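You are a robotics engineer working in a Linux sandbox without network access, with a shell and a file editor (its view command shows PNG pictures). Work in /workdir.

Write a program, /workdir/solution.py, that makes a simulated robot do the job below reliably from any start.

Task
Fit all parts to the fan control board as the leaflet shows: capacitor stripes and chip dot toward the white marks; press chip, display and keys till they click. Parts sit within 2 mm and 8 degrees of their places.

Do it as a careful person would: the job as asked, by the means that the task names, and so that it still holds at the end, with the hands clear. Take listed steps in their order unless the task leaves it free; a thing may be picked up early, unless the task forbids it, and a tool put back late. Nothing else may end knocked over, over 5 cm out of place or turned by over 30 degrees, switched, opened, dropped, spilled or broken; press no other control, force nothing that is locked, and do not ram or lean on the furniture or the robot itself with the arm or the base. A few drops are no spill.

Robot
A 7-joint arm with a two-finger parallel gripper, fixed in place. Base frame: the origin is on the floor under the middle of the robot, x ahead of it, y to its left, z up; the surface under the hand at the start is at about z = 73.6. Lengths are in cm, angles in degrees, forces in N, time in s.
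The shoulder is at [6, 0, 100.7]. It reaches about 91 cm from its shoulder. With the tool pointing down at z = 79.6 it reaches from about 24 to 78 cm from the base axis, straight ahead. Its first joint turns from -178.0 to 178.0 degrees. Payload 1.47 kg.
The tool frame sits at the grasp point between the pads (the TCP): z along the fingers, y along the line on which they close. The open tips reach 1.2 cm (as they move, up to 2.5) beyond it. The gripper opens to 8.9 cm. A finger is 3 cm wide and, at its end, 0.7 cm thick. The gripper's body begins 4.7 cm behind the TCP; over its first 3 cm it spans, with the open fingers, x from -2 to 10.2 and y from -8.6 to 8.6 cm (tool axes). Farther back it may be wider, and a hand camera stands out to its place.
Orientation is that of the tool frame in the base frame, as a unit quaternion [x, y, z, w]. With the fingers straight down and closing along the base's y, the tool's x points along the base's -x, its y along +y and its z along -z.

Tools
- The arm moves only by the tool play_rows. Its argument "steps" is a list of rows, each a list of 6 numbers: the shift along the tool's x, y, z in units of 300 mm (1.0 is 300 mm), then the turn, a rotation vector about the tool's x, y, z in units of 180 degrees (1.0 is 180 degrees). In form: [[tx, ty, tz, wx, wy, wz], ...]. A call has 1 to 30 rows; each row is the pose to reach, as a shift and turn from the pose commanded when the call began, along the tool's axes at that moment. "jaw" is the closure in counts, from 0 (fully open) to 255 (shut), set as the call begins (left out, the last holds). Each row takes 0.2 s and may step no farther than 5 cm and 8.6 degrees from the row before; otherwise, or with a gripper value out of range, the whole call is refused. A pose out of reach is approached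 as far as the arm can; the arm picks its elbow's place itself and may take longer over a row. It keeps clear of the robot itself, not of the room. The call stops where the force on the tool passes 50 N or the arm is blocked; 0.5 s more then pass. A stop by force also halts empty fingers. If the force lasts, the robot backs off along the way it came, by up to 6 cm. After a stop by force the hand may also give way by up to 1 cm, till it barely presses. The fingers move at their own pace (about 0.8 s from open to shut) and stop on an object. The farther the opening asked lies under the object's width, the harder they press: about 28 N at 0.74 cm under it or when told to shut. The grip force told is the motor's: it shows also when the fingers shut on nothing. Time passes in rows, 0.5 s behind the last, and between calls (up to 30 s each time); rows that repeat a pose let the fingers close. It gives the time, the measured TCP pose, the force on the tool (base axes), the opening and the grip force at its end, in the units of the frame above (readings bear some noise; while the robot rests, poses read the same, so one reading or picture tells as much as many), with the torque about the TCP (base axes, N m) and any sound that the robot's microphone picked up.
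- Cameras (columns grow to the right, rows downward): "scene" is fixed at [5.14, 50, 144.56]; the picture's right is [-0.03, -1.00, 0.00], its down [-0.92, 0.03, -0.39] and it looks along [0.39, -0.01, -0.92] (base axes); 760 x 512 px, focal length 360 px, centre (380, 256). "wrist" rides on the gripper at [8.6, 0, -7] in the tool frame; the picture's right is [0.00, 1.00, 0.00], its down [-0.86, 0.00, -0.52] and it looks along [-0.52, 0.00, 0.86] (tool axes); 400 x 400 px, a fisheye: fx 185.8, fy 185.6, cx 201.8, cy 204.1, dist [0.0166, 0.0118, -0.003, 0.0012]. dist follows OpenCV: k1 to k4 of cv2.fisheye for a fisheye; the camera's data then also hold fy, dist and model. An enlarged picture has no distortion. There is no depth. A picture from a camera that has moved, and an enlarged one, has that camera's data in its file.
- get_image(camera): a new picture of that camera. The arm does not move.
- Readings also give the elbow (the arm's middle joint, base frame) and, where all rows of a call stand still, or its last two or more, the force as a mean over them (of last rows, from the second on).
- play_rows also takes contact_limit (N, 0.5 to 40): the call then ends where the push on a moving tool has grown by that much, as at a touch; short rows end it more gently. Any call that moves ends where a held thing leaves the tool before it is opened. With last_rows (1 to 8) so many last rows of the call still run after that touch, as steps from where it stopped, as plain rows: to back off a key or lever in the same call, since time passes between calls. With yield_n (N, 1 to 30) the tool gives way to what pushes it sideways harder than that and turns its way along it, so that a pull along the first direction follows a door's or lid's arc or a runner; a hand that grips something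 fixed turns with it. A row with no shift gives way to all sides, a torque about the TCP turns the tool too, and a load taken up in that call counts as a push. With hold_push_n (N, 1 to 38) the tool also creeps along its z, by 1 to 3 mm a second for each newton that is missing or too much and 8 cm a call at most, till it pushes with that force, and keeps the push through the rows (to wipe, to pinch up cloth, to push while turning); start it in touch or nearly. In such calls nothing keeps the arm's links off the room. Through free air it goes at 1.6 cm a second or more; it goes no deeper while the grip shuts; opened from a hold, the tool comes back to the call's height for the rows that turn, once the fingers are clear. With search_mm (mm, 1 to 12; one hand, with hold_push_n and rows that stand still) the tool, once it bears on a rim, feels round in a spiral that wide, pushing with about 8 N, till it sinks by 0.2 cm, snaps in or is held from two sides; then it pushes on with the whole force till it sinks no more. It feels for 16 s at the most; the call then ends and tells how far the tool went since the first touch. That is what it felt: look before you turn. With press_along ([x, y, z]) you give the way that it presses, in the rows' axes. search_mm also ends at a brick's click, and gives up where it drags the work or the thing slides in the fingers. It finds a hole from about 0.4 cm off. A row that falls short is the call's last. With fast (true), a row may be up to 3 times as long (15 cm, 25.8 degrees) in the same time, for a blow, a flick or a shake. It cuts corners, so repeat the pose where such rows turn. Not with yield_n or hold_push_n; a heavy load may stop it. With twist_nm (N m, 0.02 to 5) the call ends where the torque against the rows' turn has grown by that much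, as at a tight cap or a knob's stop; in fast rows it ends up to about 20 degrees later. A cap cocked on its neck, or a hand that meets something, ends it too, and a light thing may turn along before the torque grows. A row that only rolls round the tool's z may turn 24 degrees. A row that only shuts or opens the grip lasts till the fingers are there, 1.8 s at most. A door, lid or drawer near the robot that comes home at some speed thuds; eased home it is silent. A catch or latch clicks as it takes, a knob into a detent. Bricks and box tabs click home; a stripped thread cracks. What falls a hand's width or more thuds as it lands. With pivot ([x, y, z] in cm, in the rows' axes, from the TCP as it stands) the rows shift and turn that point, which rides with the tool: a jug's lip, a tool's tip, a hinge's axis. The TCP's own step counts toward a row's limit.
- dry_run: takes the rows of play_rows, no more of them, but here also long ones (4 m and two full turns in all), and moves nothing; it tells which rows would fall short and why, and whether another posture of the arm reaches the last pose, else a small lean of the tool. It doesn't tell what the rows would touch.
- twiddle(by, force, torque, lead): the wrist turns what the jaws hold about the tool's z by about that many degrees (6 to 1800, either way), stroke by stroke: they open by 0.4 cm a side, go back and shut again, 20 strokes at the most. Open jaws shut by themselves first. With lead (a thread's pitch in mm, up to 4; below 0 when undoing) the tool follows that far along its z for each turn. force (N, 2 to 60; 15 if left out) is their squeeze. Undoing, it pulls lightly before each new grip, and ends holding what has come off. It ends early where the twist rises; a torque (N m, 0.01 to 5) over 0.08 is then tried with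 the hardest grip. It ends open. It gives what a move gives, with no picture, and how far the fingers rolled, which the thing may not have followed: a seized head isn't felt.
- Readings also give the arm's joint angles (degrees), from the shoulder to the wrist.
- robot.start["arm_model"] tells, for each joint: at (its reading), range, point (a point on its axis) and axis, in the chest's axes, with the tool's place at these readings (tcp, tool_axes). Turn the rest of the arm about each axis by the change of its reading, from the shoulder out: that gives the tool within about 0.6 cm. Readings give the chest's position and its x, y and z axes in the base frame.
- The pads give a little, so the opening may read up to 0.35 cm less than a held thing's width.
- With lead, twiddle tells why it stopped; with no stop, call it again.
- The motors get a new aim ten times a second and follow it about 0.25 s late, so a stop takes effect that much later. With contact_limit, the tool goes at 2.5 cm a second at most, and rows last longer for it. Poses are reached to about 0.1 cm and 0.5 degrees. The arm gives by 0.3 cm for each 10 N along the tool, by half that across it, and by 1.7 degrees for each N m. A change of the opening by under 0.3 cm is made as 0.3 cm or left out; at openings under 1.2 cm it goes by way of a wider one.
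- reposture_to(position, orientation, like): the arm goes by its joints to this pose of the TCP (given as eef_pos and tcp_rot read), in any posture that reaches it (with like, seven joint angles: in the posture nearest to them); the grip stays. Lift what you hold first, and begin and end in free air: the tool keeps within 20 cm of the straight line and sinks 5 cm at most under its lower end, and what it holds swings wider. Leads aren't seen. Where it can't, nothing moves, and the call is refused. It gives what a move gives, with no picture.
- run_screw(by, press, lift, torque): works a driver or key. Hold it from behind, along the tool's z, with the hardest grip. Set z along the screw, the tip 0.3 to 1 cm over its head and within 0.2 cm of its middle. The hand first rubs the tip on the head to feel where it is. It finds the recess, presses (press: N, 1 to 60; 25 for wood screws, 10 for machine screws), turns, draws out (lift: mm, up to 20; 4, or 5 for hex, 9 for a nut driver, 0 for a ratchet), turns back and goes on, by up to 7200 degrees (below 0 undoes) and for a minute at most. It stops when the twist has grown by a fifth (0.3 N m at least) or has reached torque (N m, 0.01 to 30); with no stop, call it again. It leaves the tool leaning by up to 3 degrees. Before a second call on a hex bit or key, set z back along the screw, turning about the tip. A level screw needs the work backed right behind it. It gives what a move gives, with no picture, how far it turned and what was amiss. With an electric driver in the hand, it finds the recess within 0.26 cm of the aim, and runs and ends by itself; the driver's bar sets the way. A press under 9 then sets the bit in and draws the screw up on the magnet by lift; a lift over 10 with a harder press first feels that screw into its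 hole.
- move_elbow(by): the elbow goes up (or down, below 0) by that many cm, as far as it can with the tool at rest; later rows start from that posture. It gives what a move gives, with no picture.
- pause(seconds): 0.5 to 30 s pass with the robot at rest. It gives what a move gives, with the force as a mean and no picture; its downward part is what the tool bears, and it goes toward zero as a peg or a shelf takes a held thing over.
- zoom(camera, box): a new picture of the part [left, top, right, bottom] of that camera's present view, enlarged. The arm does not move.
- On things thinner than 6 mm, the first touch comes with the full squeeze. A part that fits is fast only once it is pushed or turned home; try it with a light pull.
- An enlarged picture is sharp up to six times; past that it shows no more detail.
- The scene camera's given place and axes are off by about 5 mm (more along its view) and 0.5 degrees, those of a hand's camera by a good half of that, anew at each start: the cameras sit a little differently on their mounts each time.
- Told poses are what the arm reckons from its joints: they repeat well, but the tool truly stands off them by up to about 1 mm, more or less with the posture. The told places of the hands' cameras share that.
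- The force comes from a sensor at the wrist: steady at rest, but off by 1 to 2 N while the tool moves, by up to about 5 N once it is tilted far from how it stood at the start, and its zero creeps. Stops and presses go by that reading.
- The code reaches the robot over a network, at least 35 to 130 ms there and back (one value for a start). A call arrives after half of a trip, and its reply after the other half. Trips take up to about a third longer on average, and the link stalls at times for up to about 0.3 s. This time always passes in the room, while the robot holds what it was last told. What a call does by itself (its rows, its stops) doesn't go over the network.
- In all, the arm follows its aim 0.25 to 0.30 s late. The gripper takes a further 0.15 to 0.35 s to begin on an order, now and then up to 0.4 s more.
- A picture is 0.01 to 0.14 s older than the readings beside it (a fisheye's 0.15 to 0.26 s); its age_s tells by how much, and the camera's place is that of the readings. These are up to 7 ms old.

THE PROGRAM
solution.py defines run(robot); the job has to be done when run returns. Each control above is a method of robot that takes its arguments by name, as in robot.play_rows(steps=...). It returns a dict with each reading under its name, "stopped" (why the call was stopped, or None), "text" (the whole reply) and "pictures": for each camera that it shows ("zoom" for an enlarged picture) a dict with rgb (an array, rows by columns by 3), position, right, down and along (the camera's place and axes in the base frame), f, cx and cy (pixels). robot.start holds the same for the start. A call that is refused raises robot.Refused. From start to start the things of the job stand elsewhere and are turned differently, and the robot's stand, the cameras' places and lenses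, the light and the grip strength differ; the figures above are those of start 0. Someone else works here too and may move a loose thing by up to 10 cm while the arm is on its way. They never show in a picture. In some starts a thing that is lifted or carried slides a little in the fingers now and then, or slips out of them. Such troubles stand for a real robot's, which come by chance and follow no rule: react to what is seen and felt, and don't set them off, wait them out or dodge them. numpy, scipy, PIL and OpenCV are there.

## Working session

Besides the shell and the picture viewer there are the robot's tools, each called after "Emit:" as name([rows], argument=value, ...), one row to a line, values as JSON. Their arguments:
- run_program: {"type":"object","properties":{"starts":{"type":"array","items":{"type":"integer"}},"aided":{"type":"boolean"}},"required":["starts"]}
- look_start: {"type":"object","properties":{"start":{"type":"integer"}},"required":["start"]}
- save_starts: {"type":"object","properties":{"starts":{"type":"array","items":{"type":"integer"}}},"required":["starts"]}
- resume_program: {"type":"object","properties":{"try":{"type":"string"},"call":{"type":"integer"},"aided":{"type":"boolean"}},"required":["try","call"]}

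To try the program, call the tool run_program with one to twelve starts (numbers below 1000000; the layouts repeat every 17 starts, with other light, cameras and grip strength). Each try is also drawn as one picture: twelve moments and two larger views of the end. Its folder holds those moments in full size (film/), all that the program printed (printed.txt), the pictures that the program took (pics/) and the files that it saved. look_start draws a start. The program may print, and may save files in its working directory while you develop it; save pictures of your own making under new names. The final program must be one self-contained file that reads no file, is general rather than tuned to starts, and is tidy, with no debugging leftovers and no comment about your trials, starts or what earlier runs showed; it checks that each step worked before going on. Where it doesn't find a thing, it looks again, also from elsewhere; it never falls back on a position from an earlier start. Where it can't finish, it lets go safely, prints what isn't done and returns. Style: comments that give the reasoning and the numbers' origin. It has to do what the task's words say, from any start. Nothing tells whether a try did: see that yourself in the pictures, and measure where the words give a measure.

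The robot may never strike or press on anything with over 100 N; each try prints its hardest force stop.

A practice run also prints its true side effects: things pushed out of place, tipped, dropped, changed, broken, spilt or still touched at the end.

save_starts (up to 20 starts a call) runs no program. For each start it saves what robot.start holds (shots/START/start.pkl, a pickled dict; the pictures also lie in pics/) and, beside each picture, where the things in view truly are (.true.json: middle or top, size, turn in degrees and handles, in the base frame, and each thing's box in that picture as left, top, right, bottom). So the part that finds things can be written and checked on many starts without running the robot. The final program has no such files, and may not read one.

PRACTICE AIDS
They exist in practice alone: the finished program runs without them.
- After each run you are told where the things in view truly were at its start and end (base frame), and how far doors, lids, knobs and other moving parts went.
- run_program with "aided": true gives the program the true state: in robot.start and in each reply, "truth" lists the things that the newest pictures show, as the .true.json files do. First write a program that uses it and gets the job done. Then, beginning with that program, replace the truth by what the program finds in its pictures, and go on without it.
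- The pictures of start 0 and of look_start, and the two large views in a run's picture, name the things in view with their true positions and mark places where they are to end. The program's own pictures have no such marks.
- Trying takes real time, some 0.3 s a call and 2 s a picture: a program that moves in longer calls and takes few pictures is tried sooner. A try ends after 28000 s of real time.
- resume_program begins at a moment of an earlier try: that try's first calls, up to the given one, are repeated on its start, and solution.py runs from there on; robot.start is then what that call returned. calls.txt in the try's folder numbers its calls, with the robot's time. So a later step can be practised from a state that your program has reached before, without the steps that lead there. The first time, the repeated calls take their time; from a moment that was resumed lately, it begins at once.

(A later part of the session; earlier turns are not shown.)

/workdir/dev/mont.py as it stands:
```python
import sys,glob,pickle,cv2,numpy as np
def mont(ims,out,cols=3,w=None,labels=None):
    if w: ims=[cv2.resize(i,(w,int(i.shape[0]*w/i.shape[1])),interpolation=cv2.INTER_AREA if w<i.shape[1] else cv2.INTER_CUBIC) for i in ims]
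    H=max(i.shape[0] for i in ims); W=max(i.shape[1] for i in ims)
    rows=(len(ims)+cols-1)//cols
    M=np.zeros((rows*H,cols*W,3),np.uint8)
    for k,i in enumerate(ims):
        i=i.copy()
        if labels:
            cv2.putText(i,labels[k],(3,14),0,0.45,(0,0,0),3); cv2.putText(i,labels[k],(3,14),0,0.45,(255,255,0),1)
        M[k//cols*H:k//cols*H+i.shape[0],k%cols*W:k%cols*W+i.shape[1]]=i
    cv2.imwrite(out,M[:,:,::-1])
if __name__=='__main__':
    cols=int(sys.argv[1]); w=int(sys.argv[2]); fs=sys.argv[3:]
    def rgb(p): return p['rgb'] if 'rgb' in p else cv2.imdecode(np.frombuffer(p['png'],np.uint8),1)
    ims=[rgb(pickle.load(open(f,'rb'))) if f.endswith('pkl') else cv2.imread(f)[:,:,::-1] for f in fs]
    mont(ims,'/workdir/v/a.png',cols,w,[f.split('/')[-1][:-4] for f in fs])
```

View /workdir/v/a.png

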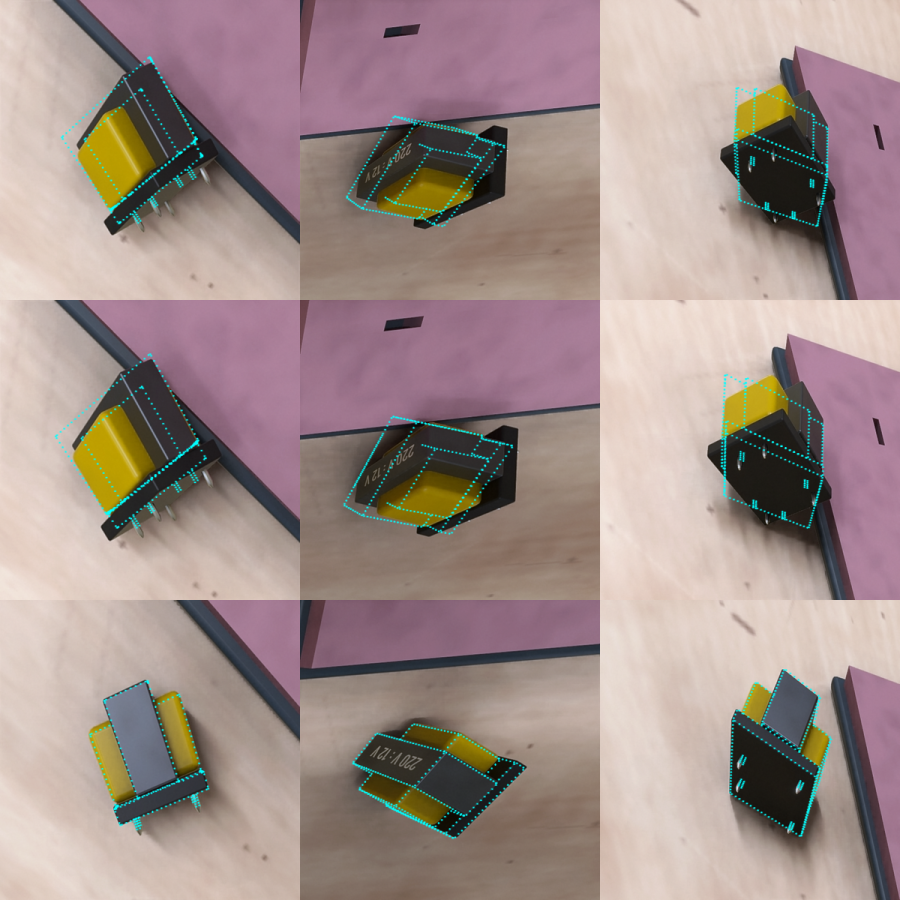

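```bash
cd /workdir && ls && wc -l src/*.py && cat src/45_identify.py
```

```text
build.py
dev
pics
runs
shots
solution.py
solution_v6.py
solution_v9.py
src
src_v1
src_v2
src_v3
src_v4
src_v5
src_v6
src_v7
src_v8
src_v9
start0
summ.py
v
    25 src/00_head.py
   145 src/10_geometry.py
   149 src/20_models.py
   144 src/22_parts.py
   119 src/25_hand.py
   141 src/30_view.py
    79 src/40_fit.py
   229 src/45_identify.py
   192 src/50_arm.py
    43 src/55_eyes.py
   122 src/60_furniture.py
    89 src/62_board.py
   108 src/64_patches.py
   125 src/70_world.py
   303 src/80_lookout.py
   403 src/82_grips.py
   230 src/85_handler.py
   243 src/90_fitter.py
  2889 total


# ---------------------------------------------------------------------------
# Telling which part lies somewhere, and how
# ---------------------------------------------------------------------------

# Each colour's tones (brightness against the picture's median) and their spreads.
COLOURS = {
    "black": ((-1.0, 0.02, 0.02), (0.35, 0.06, 0.10)),
    "iron": ((-0.7, 0.05, -0.03), (0.40, 0.10, 0.13)),
    "grey": ((-0.4, -0.01, 0.07), (0.33, 0.05, 0.07)),
    "glass": ((-0.4, 0.03, 0.05), (0.60, 0.06, 0.07)),
    "metal": ((-0.35, 0.01, -0.01), (0.50, 0.06, 0.08)),
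    "silver": ((0.15, 0.0, 0.04), (0.30, 0.06, 0.08)),
    "white": ((0.1, 0.05, -0.03), (0.35, 0.08, 0.07)),
    "red": ((-0.7, 1.02, -0.04), (0.38, 0.27, 0.45)),
    "copper": ((-1.25, 0.76, -0.6), (0.45, 0.22, 0.40)),
    "brown": ((-1.08, 0.30, -0.14), (0.35, 0.12, 0.19)),
    "yellow": ((-0.35, 0.16, -0.9), (0.40, 0.11, 0.30)),
    "green": ((-0.75, -0.55, -0.38), (0.40, 0.20, 0.16)),
    "blue": ((-0.42, -0.42, 0.55), (0.40, 0.26, 0.16)),
    "purple": ((-0.8, 0.40, 0.52), (0.35, 0.16, 0.20)),
}
SURE, LIKELY = 0.48, 0.36  # parts score over 0.5; knots, print and folds of cloth under 0.35
SEATED = 0.22  # among its neighbours on the board a part scores over 0.3, an empty seat 0.1
Match = namedtuple("Match", "score shape pose way_is_clear", defaults=[False])


def likeness(found, colours):
    """From 1 where tones are those of the named colours, to 0."""
    mean, spread = np.array([COLOURS[name] for name in colours]).transpose(1, 0, 2)
    misses = (np.maximum(found, [-9, -9, -1.15]) - mean) / spread  # a deep yellow has no blue at all
    return 1 / (1 + ((misses ** 2).sum(-1) / 5) ** 3)


def colour_support(shape, X, views, others):
    found = [np.zeros(1)]
    for view in views:
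        points, colours = shape.skin(X, view.eye)
        seen = view.shows(points, others)
        if seen.any():
            found.append(likeness(view.tones_at(points[seen]), colours[seen]))
    return np.concatenate(found).mean()


def print_support(shape, X, views, others):
    """How well the shades on the part agree with its marks: summed correlations."""
    score = 0.0
    for view, (points, shades, faint, par) in product(views, shape.prints):
        seen = (view.shows(apply(X, points), others)
                & ~shape.bodies.hide(apply(inv(X), view.eye), points, -0.02))
        if seen.sum() > 10:
            found = view.tones_at(apply(X, points[seen]))[:, 0]
            expected = shades[seen] - shades[seen].mean()
            agreement = np.mean(found * expected) / np.hypot(found.std(), faint)
            score += (agreement - par * expected.std()) / shades.std()
    return score


def pin_support(shape, X, views, others):
    """Above zero if the pins show where they should, below if they are missing there."""
    score = 0.0
    for view, pin in product(views, shape.pins):
        points = pin.centre + np.outer(np.linspace(-0.2, 0.15, 6), UP)
        hidden = shape.bodies.hide(apply(inv(X), view.eye), points, 0.06)
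        points = apply(X, points)
        aside = np.cross(X[:3, 2], unit(points[0] - view.eye))  # short for a pin seen end on
        left, on, right = sample(view.streaks, view.project(
            points + np.outer([-0.15, 0, 0.15], unit(aside))[:, None]))
        seen = view.shows(points, others) & ~hidden
        score += np.mean((on - np.minimum(left, right) - 0.2) * seen) * norm(aside)
    return score


def aligned(shape, X, views, others):
    """The views, each shifted to fit the part: the arm's told poses are off by up to 0.1 cm."""
    views = [copy(view) for view in views]
    for view in views:
        sight = rot(swing(UP, X[:3, 3] - view.eye + 1e-3))
        Y = refine(shape, X, [view], [0.1, 0.1, 0.001, 0.01, 0.01, 0.01], sight, others, 0.07)
        view.set_camera(pose((X - Y)[:3, 3]) @ view.camera)
    return views


def way_round(shape, X, views, others, hard_floor, axis):
    """The likeliest of the poses that have the same outline, and whether it clearly leads.

    axis: the way in which the part's top is expected to point.
    """
    def merit(Y):
        return pin_support(shape, Y, views, others) + print_support(shape, Y, views, others)

    if shape.round and shape.pins and 0.3 < X[2, 2] < 0.95:
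        # Tipped, it stands on its rim and both pins.
        return X @ spin(heading(X[2]) + 90), True
    step = 90 if shape is RELAY else 180 if shape.reversible else 360  # a relay is as high as wide
    flips = [X @ pose(shape.middle, turns(0, a)) @ pose(-shape.middle) for a in range(0, 360, step)]
    flips = [Y for Y in flips if apply(Y, UP * shape.foot)[2] > hard_floor - 0.25] or flips
    rolls = range(0, shape.period or 1, 6 if shape.round else 180)
    poses = [Y @ spin(roll) for Y in flips for roll in rolls]
    merits = np.array([merit(Y) + 0.35 * Y[:3, 2] @ axis for Y in poses])
    X = poses[merits.argmax()]
    lead = merits.max() - merits[[shape.misfit(X, Y) > 15 for Y in poses]].max(initial=-9)
    if shape.round and shape.pins:
        X = max((X @ spin(roll) for roll in np.arange(-4.5, 5, 1.5)), key=merit)
    return X, lead > 0.25 or X[2, 2] > 0.95  # upright, it shows no more from elsewhere


def stances(shape, sunk):
    """One rest for each way of lying that looks different; also with its pins sunk, if asked."""
    found = {}
    for X, _ in [(pose(), 90)] * bool(sunk) + shape.rests:
        key = np.round([X[2, 2], X[2, 3] / 2, abs(X[2, 0]) * (not shape.round)], 1)
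        found.setdefault(tuple(key), X)
    return list(found.values())


class Search:
    """Slides a part's edges over views of a patch, at every yaw."""

    SCALE = 12  # pixels per cm

    def __init__(self, views, cells):
        """cells: points on the ground; the part's middle lies over one of them, or nearly."""
        self.centre = cells.mean(0) + 0.8 * UP
        slack = 0.8 if len(cells) * CELL ** 2 > 3 else 1.4  # a small patch may be just one end of it
        reach = min(np.abs(cells - self.centre)[:, :2].max() + slack, 5.0)
        self.steps = round(reach * self.SCALE)
        steps = np.arange(-self.steps, self.steps + 1) / self.SCALE
        self.shifts = grid(-steps, steps, [0])[:, [1, 0, 2]]
        self.allowed = norm((self.centre + self.shifts[:, None] - cells)[..., :2], axis=2).min(1) < slack
        self.tones = np.array([view.tones_at(self.centre + self.shifts[self.allowed])
                               for view in views])
        self.flats = [view.from_above(self.centre, reach + 3.5, self.SCALE) for view in views]
        self.windows = []
        for flat in self.flats:
            n = len(flat.valid)
            pixels = grid(range(n), range(n))[:, ::-1].reshape(n, n, 2)
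            slopes = np.array([flat.slope_across(pixels, np.tile(normal[:2], (n, 1)))
                               for normal in ring(np.arange(8) * 22.5)], np.float32) ** 2
            maps = [blur(m * flat.valid, 0.7) for m in slopes / (slopes + (4 * flat.grain) ** 2)]
            self.windows.append(np.lib.stride_tricks.sliding_window_view(
                np.array(maps), [len(steps)] * 2, (1, 2)))

    def may_be(self, shape):
        """Whether 0.15 square cm of the patch have the colour of the part's bulk."""
        colour = max(shape.solids, key=lambda solid: solid.half.prod()).colour
        return (likeness(self.tones, [colour]) > 0.6).sum(1).mean() > 0.15 * self.SCALE ** 2

    def slide(self, shape, X):
        total = count = 0
        for flat, windows in zip(self.flats, self.windows):
            points, tangents = shape.edges(X, flat.eye)
            points, tangents = (a[::len(a) // 100 + 1] for a in (points, tangents))
            pixels = flat.project(points)
            ways = heading((flat.project(points + 0.01 * tangents) - pixels).T)
            u, v = np.clip(np.round(pixels).astype(int) - self.steps, 0, windows.shape[1] - 1).T
            total = total + windows[np.round(ways / 22.5 + 4).astype(int) % 8, v, u].sum(0)
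            count += len(points)
        scores = total.ravel() * self.allowed / count
        return Match(scores.max(), shape, pose(self.shifts[scores.argmax()]) @ X)

    def matches(self, shape, floor, sunk):
        """The best rough pose for each of the part's stances."""
        for stance in stances(shape, sunk):
            span = 360 if abs(stance[2, 2]) < 0.99 else 1 if shape.round else 180
            tried = []
            for yaw in range(0, span, 9):
                X = spin(yaw) @ stance
                X[:3, 3] += [*(self.centre - apply(X, shape.middle))[:2], floor]
                tried.append(self.slide(shape, X))
            yield max(tried, key=lambda match: match.score)


def fit_lying(shape, X, views, others):
    """A part's exact pose; it may lean on something or hang in the foam, if that fits better."""
    # The two edges of a flange, 0.3 cm apart, are easily taken for each other, and fins fit
    # anywhere along their length.
    starts = [X @ pose(UP * z) for z in ((0, -0.3, 0.3) if shape in (CHOKE, COOLER) else (0,))]
    X = max((refine(shape, Y, views, [0.3, 0.3, 0.1, 0.01, 0.01, 8], others=others) for Y in starts),
            key=lambda Y: edge_support(shape, Y, views, others))
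    free = refine(shape, X, views, [0.3, 0.3, 0.3, 10, 10, 8], others=others, reach=0.15)
    better = edge_support(shape, free, views, others) > 1.1 * edge_support(shape, X, views, others)
    X = free if better and angle_between(free[2, :3], X[2, :3]) > 3 else X
    if shape.round and angle_between(X[:3, 2], UP) < 9:  # its rounded rim makes it seem to lean
        return pose(apply(X, shape.middle), turns(2, heading(X[:3, 0]))) @ pose(-shape.middle)
    return X


def rate(shape, X, views, others):
    return edge_support(shape, X, views, others) * colour_support(shape, X, views, others) ** 0.5


def stands_right(shape, X, views, others):
    """Whether the views show a part straight in its seat, and its marks not on the wrong side."""
    Y = refine(shape, X, views, [0.15, 0.15, 0.15, 6, 6, 3], others=others, reach=0.15)
    if shape.pins and angle_between(Y[:3, 2], UP) > 5:  # what has clicked home cannot lean
        return False
    views = aligned(shape, X, views, others)
    lead = print_support(shape, X, views, others) - print_support(shape, X @ spin(180), views, others)
    return rate(shape, X, views, others) > SEATED and lead > -0.5


def buried(shape, X, others):
    """The share of a part that would lie inside other things, whose dark rims pass for parts."""
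    core = shape.middle + grid(*[(-0.6, 0, 0.6)] * 3) * [*shape.half[:2], shape.height / 2]
    return np.mean(others.distance(apply(X, core) + 0.08 * UP) < 0)


def identify(views, cells, floors, others, shapes, axis):
    """The part that a patch most likely is. floors: heights, each with whether it takes pins."""
    search = Search(views, cells)
    rough = [(match, floor - 9 * sunk) for shape in filter(search.may_be, shapes)
             for floor, sunk in floors for match in search.matches(shape, floor, sunk)
             if buried(shape, match.pose, others) < 0.3]
    # The best outline is kept whatever its colours: a stripe may yet be on the wrong side.
    rough.sort(key=lambda entry: -entry[0].score)
    rough[1:] = sorted(rough[1:], key=lambda entry: (
        -entry[0].score * colour_support(*entry[0][1:3], views, others) ** 0.5))
    found = [Match(0.0, None, None)]
    for match, hard_floor in rough[:6]:
        shape, X = match.shape, fit_lying(match.shape, match.pose, views, others)
        X, sure = way_round(shape, X, aligned(shape, X, views, others), others, hard_floor, axis)
        X = fit_lying(shape, X, views, others)
        shown = np.mean([view.shows(shape.edges(X, view.eye)[0], others).mean() for view in views])
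        if shown > 0.35 and buried(shape, X, others) < 0.05:
            score = rate(shape, X, aligned(shape, X, views, others), others)
            found.append(Match(score * (0.9 if X[:3, 2] @ axis < -0.9 else 1), shape, X, sure))
    return max(found, key=lambda match: match.score)
```

```bash
cd /workdir && cat dev/b3.py && cat dev/a5.py && cat dev/common.py && diff -r src src_v9
```

```text
from replay import *
def setup(run):
    f=f'/tmp/{run}.pk'; R=Fake('../runs/'+run,0)
    if not os.path.exists(f):
        P=np.array([l['position'] for l in R.L]); k=next(k for k in range(10,99) if np.ptp(P[k:k+6],axis=0).max()<.05)
        R,L=begin(run,P[k,2]-38+3.2); L.survey(); w=L.world; pickle.dump((L.eyes.error,L.eyes.gains,w.pads,w.board,w.leaflet,w.table),open(f,'wb'))
    arm=Arm(R); L=Lookout(arm,Eyes(arm)); L.eyes.error,L.eyes.gains,*a=load(f); L.world=World(*a); return R,L
def meet(V):
    A=np.zeros((3,3)); b=np.zeros(3)
    for v in V:
        d=unit(v.camera[:3,:3]@[(200-v.lens['cx'])/v.lens['f'],(200-v.lens['cy'])/v.lens['f'],1]); M=np.eye(3)-np.outer(d,d); A+=M; b+=M@v.eye
    return np.linalg.solve(A,b)
if __name__=='__main__':
    R,L=setup('042_start143'); w=L.world; ims=[]
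    for vs in ((449,450,451),(608,609,610),(707,708,709)):
        V=[view(R,L,k,3.9) for k in vs]; pa=w.patch_around(meet(V),2.0)
        floors=[(h,h>w.table[2,3]+1) for h in np.unique(pa.cells[:,2].round(3))]
        t=time.time(); m=identify(V,pa.cells,floors,w.bodies(),[TRANSFORMER],UP)
        print(vs,round(time.time()-t,1),m.score,*((m.way_is_clear,apply(m.pose,m.shape.middle),m.pose[:3,2]) if m.shape else ()))
        ims+=[cv2.resize(draw(v,m.shape,m.pose) if m.shape else u8(v.rgb),(300,300),interpolation=cv2.INTER_AREA) for v in V]
    sheet(ims,3)
from replay import *
import common
def one(run):
    R=Fake('../runs/'+run,0); P=np.array([l['position'] for l in R.L]); k=next(k for k in range(10,99) if np.ptp(P[k:k+6],axis=0).max()<.05)
    R,L=begin(run,P[k,2]-38+3.2); L.survey(); out=[run]
    _id=common.identify
    def ident(views,cells,floors,others,*a):
        m=_id(views,cells,floors,others,*a)
        if m.score>.25 and R.miss<3:
            av=aligned(m.shape,m.pose,views,others)
            if m.score<.56: out.append(f"{[v.lens['n'] for v in views]} {cells.mean(0).round(1)} {m.score:.2f} {m.shape.name} {m.way_is_clear} t{angle_between(m.pose[:3,2],UP):.0f} e{edge_support(m.shape,m.pose,av,others):.2f} c{colour_support(m.shape,m.pose,av,others):.2f}")
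        return m
    common.identify=ident
    def stop(): raise Trouble('x')
    L.rediscover=stop
    try: L.find(RED_KEY)
    except Trouble: out.append(f'MISSING {L.world.missing()}')
    common.identify=_id
    return '\n  '.join(out)
with Pool(2) as p:
    for s in p.imap(one,sys.argv[1:]): print(s,flush=True)
import sys,glob,pickle,time,os,json
os.environ["OMP_NUM_THREADS"]=os.environ["OPENBLAS_NUM_THREADS"]="1"
sys.path.insert(0,'/workdir/dev')
from mont import mont
import numpy as np, cv2
from collections import namedtuple
from functools import cached_property, lru_cache
from itertools import product
from scipy import ndimage
from scipy.optimize import least_squares
from scipy.spatial import ConvexHull
from scipy.spatial.transform import Rotation
np.set_printoptions(precision=3,suppress=True,linewidth=160)
for _f in sorted(glob.glob('/workdir/src/*.py')): exec(compile(open(_f).read(),_f,'exec'))
def load(f): return pickle.load(open(f,'rb'))
def mkview(p,X=np.eye(4)):
    return View(p['rgb'].astype(np.float32),p,camera_pose(p)@X,Bodies([(p['T'],sum(hand_solids(p['width'])[:2],[]))]))
def draw(v,shape,X,others=None,k=1,im=None,col=(0,255,255)):
    if im is None: im=cv2.resize(np.clip(v.rgb,0,255).astype(np.uint8),None,fx=k,fy=k,interpolation=cv2.INTER_CUBIC)
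    P,T=shape.edges(X,v.eye); P=P[v.shows(P,others)]
    for u in v.project(P): cv2.circle(im,tuple(np.round(((u+.5)*k-.5)*16).astype(int).tolist()),10,col,-1,cv2.LINE_AA,4)
    return im
def lv(f):
    p=load(f); p['rgb']=cv2.imdecode(np.frombuffer(p['png'],np.uint8),1)
    v=View(p['rgb']*p['gains'],p,camera_pose(p)@p['error'],Bodies([(p['T'],sum(hand_solids(p['width'])[:2],[]))])); v.n=int(os.path.basename(f)[:3]); v.tool=p['T']; return v
def vn(d,n): return lv(glob.glob(f'{d}/{n:03d}_*.pkl')[0])
PARTS=list(dict.fromkeys(s for s,_ in SEATS)); BY={s.name:s for s in PARTS}
def lw(f):
    d=load(f); w=World(d['pads'],d['board'],d['leaflet'],d['table']); w.clutter=[Solid(*s) for s in d['clutter']]; w.fitted={min((p for _,p in SEATS),key=lambda p:norm(X[:3,3]-p)):(BY[s],X) for s,X in d['fitted']}
    w.things=[Thing(a,BY[b],c) for a,b,c,e in d['things']]; w.patches=[Patch(*p) for p in d['patches']]
    w.d=d; return w
NM={'round buzzer':BUZZER,'terminal strip':TERMINAL,'blue relay':RELAY,'small purple capacitor':PURPLE,'tall brown capacitor':BROWN,'copper choke':CHOKE,'yellow filter capacitor':YELLOW,'grey motor capacitor':GREY,'finned board cooler':COOLER,'small transformer':TRANSFORMER,'long chip':CHIP,'two-digit display':DISPLAY,'cream key cap':WHITE_KEY,'red key cap':RED_KEY}
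from multiprocessing import Pool
cv2.setNumThreads(1)
def u8(a): return np.clip(a,0,255).astype(np.uint8)
def crop(v,im,c,half=2.0,k=1):
    u=(v.project(c)*k).astype(int); r=int(half*v.scale(c)*k); im=np.pad(im,((r,r),(r,r),(0,0))); return im[u[1]:u[1]+2*r,u[0]:u[0]+2*r]
def lo(I):
    o=Bodies([]); o.__dict__.update(I['others']); return o
def cases(names):
    """(run dir, shape, pose, view numbers, truth)"""
    out=[]
    for d,k,M,rk,T,_ in load('/workdir/dev/id1.pk'):
        if M[0][1] in names and M[0][0]>.42: out.append((d,BY[M[0][1]],M[0][2],load(d+'/world.pk')['groups'][k],T))
    for f in sorted(glob.glob('../runs/*/i*.pk')):
        I=load(f)
        if I['m'][1] in names and I['m'][0]>.42: out.append((os.path.dirname(f),BY[I['m'][1]],I['m'][2],I['views'],None))
    return out
diff -r src/25_hand.py src_v9/25_hand.py
104,105c104
<         # The shoulder follows from the rest; with the upper arm upright, its joints are ambiguous.
<         strain[np.abs(q - like)[:, 3:].max(1) > 35] = np.inf
---
>         strain[np.abs(q - like).max(1) > 35] = np.inf
```

```bash
cd /workdir && cat src/80_lookout.py && cat src/40_fit.py
```

```text
# ---------------------------------------------------------------------------
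# Looking around
# ---------------------------------------------------------------------------

TABLE_HEIGHT = 73.6  # as the robot's description gives it; good to about 1 cm
BARE_SPOT = (1.3, 3.6, 0)  # the transformer's place, the last on the board to be filled
HALVES = (-6, 0, 0), (6, 0, 0)  # of the board


class Lookout:
    """Moves the camera about and keeps the world up to date."""

    def __init__(self, arm, eyes):
        self.arm, self.eyes = arm, eyes
        self.world = None
        self.lost_at = None  # where a part that has gone missing was last
        self.unseen = 0      # how many parts a search of the table has failed to find

    def expect_at(self, point, also=(), axis=UP):
        """A part that is no longer known is first looked for here."""
        self.lost_at = point
        self.world.patches = [self.world.patch_around(point, 2.8, axis=axis), *also]

    def go(self, tool):
        self.arm.travel(tool, self.world.obstacles() if self.world else Bodies([STAND]))

    def visit(self, tool):
        """Goes to a viewpoint, if there is one and a way to it; tells whether it got there."""
        try:
            if tool is not None:
                self.go(tool)
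            return tool is not None
        except NoWay:
            return False

    def station(self, eye, point, **choices):
        return self.visit(self.eyes.vantage(eye, point, self.world.bodies(), **choices))

    def wide_views(self, azimuths):
        """From 34 cm over the table and close to the robot, the hand is clear of everything."""
        here = azimuth_of(self.arm.tool[:3, 3])
        return [self.eyes.zoom([50, 0, 350, 300])
                for azimuth in sorted(azimuths, reverse=bool(here > np.mean(azimuths)))
                if any(self.visit(pose([*(SHOULDER + reach * ring(azimuth))[:2], TABLE_HEIGHT + 34],
                                       leaning(azimuth, 33))) for reach in (38, 43))]

    def look_around(self, search):
        """Runs a search on wide views; if it fails, on more of them."""
        views = self.wide_views([-15, 30, 75])
        try:
            return search(views)
        except Trouble:
            return search(views + self.wide_views([-45, 10, 50, 100]))

    def discover(self):
        self.world = World(*self.look_around(lambda views: find_furniture(views, TABLE_HEIGHT)))
        self.world.set_height(self.world.board[2, 3] - BOARD_HEIGHT)

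    def rediscover(self):
        """Finds again what someone may have moved. What isn't seen now is taken to have stayed."""
        world = self.world

        def search(views):
            world.pads = [find_pad(views, X) for X in world.pads]
            world.leaflet = find_leaflet(views, world.bench)

        with suppress(Trouble):
            self.look_around(search)
        world.set_height(world.table[2, 3])
        self.locate_board()

    def board_views(self):
        return [self.eyes.look(apply(self.world.board, half), 6.0) for half in HALVES]

    def sight_holes(self, views):
        """Aligns the board to the holes that the views of its halves show; gives these sightings."""
        world = self.world
        found = [find_holes(view, apply(world.board, half), 8.0) for view, half in zip(views, HALVES)]
        yaws = np.add.outer([0] if world.fitted else [0, 180], np.arange(-3, 3.1, 0.5)).ravel()
        board, count = align_holes(world.board, np.vstack(found), 2.0, yaws)
        if count < 4:
            return []
        world.board = settle_board(board, np.vstack(found))
        matches = [match_holes(board, holes, 0.24) for holes in found]
        return [(view, view.project(holes[near]), HOLES[which])
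                for view, holes, (near, which) in zip(views, found, matches)]

    def locate_board(self):
        """Finds the board from above, also if it was moved; gives the sightings of its holes.

        Once these are nearly all filled, its edges have to do.
        """
        world = self.world
        for x in (0, 0, -6, 6):
            if self.station(apply(world.board, [x, 0, 22]), world.board[:3, 3]):
                views = self.board_views()
                sightings = self.sight_holes(views)
                if sightings:
                    return sightings
                board, support = trace_board(world.board, views, Bodies(world.seated()))
                if world.fitted and support > 0.69:  # it scores 0.8, and 0.6 if slid along an edge
                    world.board = board
                    return []
            if self.station(apply(world.board, [x, 0, 36]), world.board[:3, 3]):
                views = [self.eyes.look(world.board[:3, 3], 28)]
                board = find_board(views, raised(world.board, -BOARD_HEIGHT))
                world.board = same_way(board, world.board)
                world.set_height(world.table[2, 3])
        raise Trouble("the board cannot be made out")

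    def track_board(self, spot, held=(), reach=0.7):
        """Corrects the board's pose by the open holes that are in sight near a spot on it.

        Tells whether it still stands about where it stood.
        """
        world, arm = self.world, self.arm
        camera = arm.tool @ MOUNT
        holes = apply(world.board, HOLES)
        screens = Bodies([(world.board, BOARD.hull), *world.seated(), *held,
                          (arm.tool, sum(hand_solids(arm.width)[:2], []))])
        ways = holes - camera[:3, 3]
        holes = holes[~screens.hide(camera[:3, 3], holes + 0.25 * UP, 0.2)
                      & (angle_between(ways, camera[:3, 2]) < 48) & (angle_between(ways, -UP) < 62)]
        target = apply(world.board, [*spot[:2], 0])
        if len(holes) > 1:
            nearest = holes[norm(holes - target, axis=1).argmin()]
            holes = holes[norm(holes - nearest, axis=1) < 6]
            centre = (holes.min(0) + holes.max(0)) / 2
            half = norm(holes - centre, axis=1).max() + 1.2
            found = find_holes(self.eyes.look(centre, half), centre, half + 1)
            board, count = align_holes(world.board, found, reach, (0, -1.5, 1.5, -3, 3))
            if count >= max(2, 0.3 * len(holes), 0.7 * len(found)):
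                world.board = settle_board(board, found)
                return True
        return False

    def feel_height(self):
        """Sets all heights by touching the bare board with the shut fingers."""
        arm, spot = self.arm, apply(self.world.board, BARE_SPOT)
        self.go(pose(spot + UP * (tip_reach(0) + 3), leaning(azimuth_of(spot))))
        if not self.track_board(BARE_SPOT, reach=1.3):
            raise Trouble("the board is not where it was seen")
        arm.set_width(0)
        arm.shift(-1.8 * UP)
        touched, height = arm.touch(-2.7 * UP), arm.tip[2]
        arm.shift(5 * UP)
        arm.set_width(FULL_WIDTH)
        if not touched:
            raise Trouble("the fingers did not meet the board")
        self.world.set_height(height - BOARD_HEIGHT)

    def calibrate(self):
        """Finds the board exactly, the camera's mounting error and its colour cast."""
        world, stations = self.world, []
        first = self.locate_board()
        world.board = resect_board(first, world.board)
        world.set_height(world.board[2, 3] - BOARD_HEIGHT)
        self.feel_height()
        # Turning the hand parts the camera's offset from the board's; two heights give its tilt.
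        for twist, x, height in ((-150, 3, 18), (-75, -4, 27), (0, 4, 18), (75, 4, 27), (150, -3, 18)):
            if self.station(apply(world.board, [x, 0, height]), world.board[:3, 3], twists=[twist]):
                stations.append(self.board_views())
        # A large error mixes up neighbouring holes, so they are matched anew as it shrinks.
        for _ in range(4):
            sightings = [sighting for views in stations for sighting in self.sight_holes(views)]
            if len(sightings) < 6:
                raise Trouble("too few views of the board's holes")
            error, world.board = adjust_camera(sightings, world.board)
            self.eyes.error = self.eyes.error @ error
            for view in sum(stations, []):
                view.set_camera(view.camera @ error)
        whites = []
        for view, _, _ in sightings:
            marks = apply(world.board, WHITE_MARKS)
            whites.append(sample(view.rgb, view.project(marks)[None])[0][view.shows(marks)])
        whites = np.vstack(whites)
        # The darkest marks are those least likely to be burnt out.
        white = np.median(whites[whites.sum(1) <= np.percentile(whites.sum(1), 30)], 0)
        self.eyes.gains *= white.mean() / white

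    def scan(self, y):
        """Views of the table at about 10 pixels per cm, from a row of stations over it."""
        bench, views = self.world.bench, []
        for x in np.arange(-40, 41, 20) * (1 if apply(inv(bench), self.arm.tip)[0] < 0 else -1):
            for back in (0, 8, 16):
                if self.station(apply(bench, [x, y - back, 38]), apply(bench, [x, y + 22, 0])):
                    views += [self.eyes.zoom([u, v, u + 105, v + 105])
                              for u, v in product((52, 148, 244), (50, 146))]
                    break
        return views

    def survey(self, rows=(0,)):
        """Maps what lies about. Known parts that don't show in it are looked at again."""
        world = self.world
        ahead = azimuth_of(world.board[:3, 3])
        world.clutter = find_clutter(self.wide_views([ahead - 30, ahead + 5, ahead + 40]), world)
        views = [view for y in rows for view in self.scan(y)]
        slack = [1, 1, 0.01, 0.01, 0.01, 3]
        world.pads = [refine(PAD, X, views, slack, reach=0.4) for X in world.pads]
        world.leaflet = refine(LEAFLET, world.leaflet, views, slack, reach=0.6)
        world.set_height(world.table[2, 3])
        patches = find_patches(views, world, on_board=self.lost_at is not None)
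        for thing in list(world.things):
            if all(norm((patch.cells - thing.centre)[:, :2], axis=1).min() > 0.5 for patch in patches):
                world.things.remove(thing)
                patches.append(world.patch_around(thing.centre, 1.0, strength=1.5))
        centre, spread = (world.board[:3, 3], 50) if self.lost_at is None else (self.lost_at, 20)
        world.patches = sorted(
            (rest for patch in patches for rest in patch.apart_from(world.things)),
            key=lambda p: -p.strength / (1 + (norm((p.centre - centre)[:2]) / spread) ** 4))[:45]

    def close_views(self, patch, others=(), turned=0):
        """Views of a patch from above and from two sides, and of other patches on the way."""
        point, bodies = patch.centre, self.world.bodies()
        probes = point + ring(np.arange(0, 360, 60)) * 0.6 * patch.radius
        ways = [UP] + [UP * np.cos(np.radians(tilt)) + side * np.sin(np.radians(tilt))
                       for tilt in (20, 30, 42)
                       for side in ring(azimuth_of(point) + turned + np.arange(0, 360, 30))]
        hidden = [bodies.hide(point + 21 * way, probes, -0.1).mean() for way in ways]
        views, used = {p: [] for p in (patch, *others)}, []

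        def merit(k):
            apart = min([angle_between(ways[k], way) for way in used], default=0)
            spread = sum(angle_between(ways[k], way) for way in used)
            return apart + 0.3 * spread - 0.3 * angle_between(ways[k], UP) - 80 * hidden[k]

        for _ in range(3):
            for k, distance in product(sorted(range(len(ways)), key=merit, reverse=True), (21, 28)):
                tool = self.eyes.vantage(point + distance * ways[k], point, bodies)
                if self.visit(tool):
                    used.append(ways[k])
                    for p in views:
                        if self.eyes.frames(tool, p.centre):
                            views[p].append(self.eyes.look(p.centre, p.radius + 1.3))
                    break
        return views

    def inspect(self, patch, others, shapes, least):
        """Looks closely at a patch, and at others near it, and notes the parts found there.

        shapes: those to look for. least: the score that a part has to reach.
        """
        world = self.world
        for place, views in self.close_views(patch, others).items():
            if place is not patch and len(views) < 3:
                continue
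            world.patches = [p for p in world.patches if p is not place]
            floors = [(height, height > world.table[2, 3] + 1)
                      for height in np.unique(place.cells[:, 2].round(3))]
            rests = place.apart_from(world.things) if views else []
            while rests:
                rest = rests.pop()
                match = identify(views, rest.cells, floors, world.bodies(), shapes, rest.axis)
                doubtful = match.score < SURE or not match.way_is_clear
                if doubtful and match.score > 0.8 * least and len(views) < 4:
                    views += self.close_views(rest, turned=75)[rest]
                    match = identify(views, rest.cells, floors, world.bodies(), shapes, rest.axis)
                if match.score > least:
                    world.things.append(Thing(*match[:3]))
                    rests = rest.apart_from(world.things) if rest.strength else []

    def review(self):
        """Looks over the fitted parts. Those that don't stand right, even on a closer look,
        count as loose again."""
        world, views = self.world, []
        self.locate_board()
        for x in (-7, 7):
            if self.station(apply(world.board, [x, 0, 24]), apply(world.board, [x / 2, 0, 0])):
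                views += [self.eyes.look(apply(world.board, [spot, 0, 1]), 6.5)
                          for spot in (x, -x / 4)]
        for place, (shape, seat) in list(world.fitted.items()):
            X, others = world.board @ seat, world.bodies(but=seat)
            patch = world.patch_around(X[:3, 3], 1.0)
            if not (stands_right(shape, X, views, others)
                    or stands_right(shape, X, self.close_views(patch)[patch], others)):
                del world.fitted[place]
                self.expect_at(X[:3, 3], world.patches)

    def find(self, shape):
        """A loose part of a shape. All others are identified too, as they may be in the way."""
        world = self.world
        for rows, least in (((), LIKELY), ((0,), LIKELY), ((-15, 0, 18), 0.8 * LIKELY)):
            if rows:
                # What is missing may have been taken for something else.
                world.things = world.trusted()
                self.rediscover()
                self.survey(rows)
            while world.patches and world.missing():
                count = len(world.missing())
                likely = world.patches[:count + 2]
                patch = min(likely[:count], key=lambda p: norm(p.centre - self.arm.tip))
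                world.patches.remove(patch)
                self.inspect(patch, [p for p in likely if 0 < norm(p.centre - patch.centre) < 6],
                             list(Counter(world.missing()) if rows else world.needed()), least)
            things = world.best(shape)
            if things and (rows or len(world.missing()) <= self.unseen):
                world.patches, self.unseen = [], len(world.missing())
                # One on the board goes first, then a lying one, as it needs more room to go in.
                return min(things, key=lambda thing: (
                    not world.on_board(thing), thing.score < SURE, thing.pose[2, 2] > 0.9))
        raise Setback("it is nowhere in sight")


# ---------------------------------------------------------------------------
# Fitting shapes to pictures
# ---------------------------------------------------------------------------

def trace_edges(view, points, tangents, reach):
    """Look across each expected edge for a real one, mostly within reach (cm).

    Gives the normals in the picture, the offsets along them in pixels, and how
    clear each edge is (0 to 1).
    """
    pixels = view.project(points)
    normals = unit(view.project(points + 0.01 * tangents) - pixels) @ [[0, 1], [-1, 0]]
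    sigma = max(reach * view.scale(points[0]), 1.0)
    steps = np.arange(-np.ceil(2.5 * sigma), np.ceil(2.5 * sigma) + 1)
    slope = view.slope_across(pixels[:, None] + steps[:, None] * normals[:, None], normals)
    clear = slope ** 2 / (slope ** 2 + (2.5 * view.grain) ** 2)
    peak = (slope[:, 1:-1] >= slope[:, :-2]) & (slope[:, 1:-1] > slope[:, 2:])
    best = (peak * (clear * np.exp(-0.5 * (steps / sigma) ** 2))[:, 1:-1]).argmax(1)
    rows = np.arange(len(points))
    a, b, c = (slope[rows, best + k] for k in range(3))
    offsets = steps[best + 1] + np.clip((c - a) / (2 * (2 * b - a - c) + 1e-6), -0.5, 0.5)
    return normals, offsets, clear[rows, best + 1] * peak[rows, best], sigma


def seen_edges(shape, X, views, others):
    for view in views:
        points, tangents = shape.edges(X, view.eye)
        seen = view.shows(points, others)
        if seen.sum() > 2:
            yield view, points[seen], tangents[seen]


def edge_marks(shape, X, views, others=None):
    """For each edge point that should be visible: how well the pictures bear it out (0 to 1),
    and how much of its length shows. Five blanks go first, so that a few points prove little."""
    found = [np.zeros((2, 5))]
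    for view, points, tangents in seen_edges(shape, X, views, others):
        _, offsets, clear, sigma = trace_edges(view, points, tangents, 0.27 * shape.pitch)
        found.append([clear * np.exp(-0.5 * (offsets / sigma) ** 2),
                      norm(np.cross(tangents, unit(points - view.eye)), axis=1)])
    return np.hstack(found)


def edge_support(shape, X, views, others=None):
    return edge_marks(shape, X, views, others)[0].mean()


def refine(shape, X, views, slack, axes=np.eye(3), others=None, reach=0.1):
    """Pull a pose onto the edges in the pictures.

    slack: how far the pose may plausibly be off, as three shifts and three turns
    about the given axes.
    """
    slack, total = np.r_[slack[:3], np.radians(slack[3:])], np.zeros(6)
    for reach in np.geomspace(reach, 0.2 * shape.pitch, 7):
        middle = apply(X, shape.middle)
        rows = []
        for view, points, tangents in seen_edges(shape, X, views, others):
            normals, offsets, clear, sigma = trace_edges(view, points, tangents, reach)
            moved = view.project(points + 0.01 * np.eye(3)[:, None]) - view.project(points)
            push = (moved * normals).sum(2).T / 0.01
            lever = np.cross(points - middle, push)
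            if shape.round:
                lever -= np.outer(lever @ X[:3, 2], X[:3, 2])  # edges tell little of its roll
            rows.append(np.c_[np.c_[push @ axes, lever @ axes, offsets] / sigma, clear])
        if not rows:
            break
        rows = np.vstack(rows)
        slopes, offsets, clear = rows[:, :6], rows[:, 6], rows[:, 7]
        step = np.zeros(6)
        for _ in range(4):
            weighted = slopes.T * clear / (1 + 2 * (offsets - slopes @ step) ** 2)
            step = np.linalg.solve(weighted @ slopes + np.diag(slack ** -2.0),
                                   weighted @ offsets - total / slack ** 2)
        total += step
        X = pose(middle + axes @ step[:3], rot(np.degrees(axes @ step[3:]))) @ pose(-middle) @ X
    return X
```

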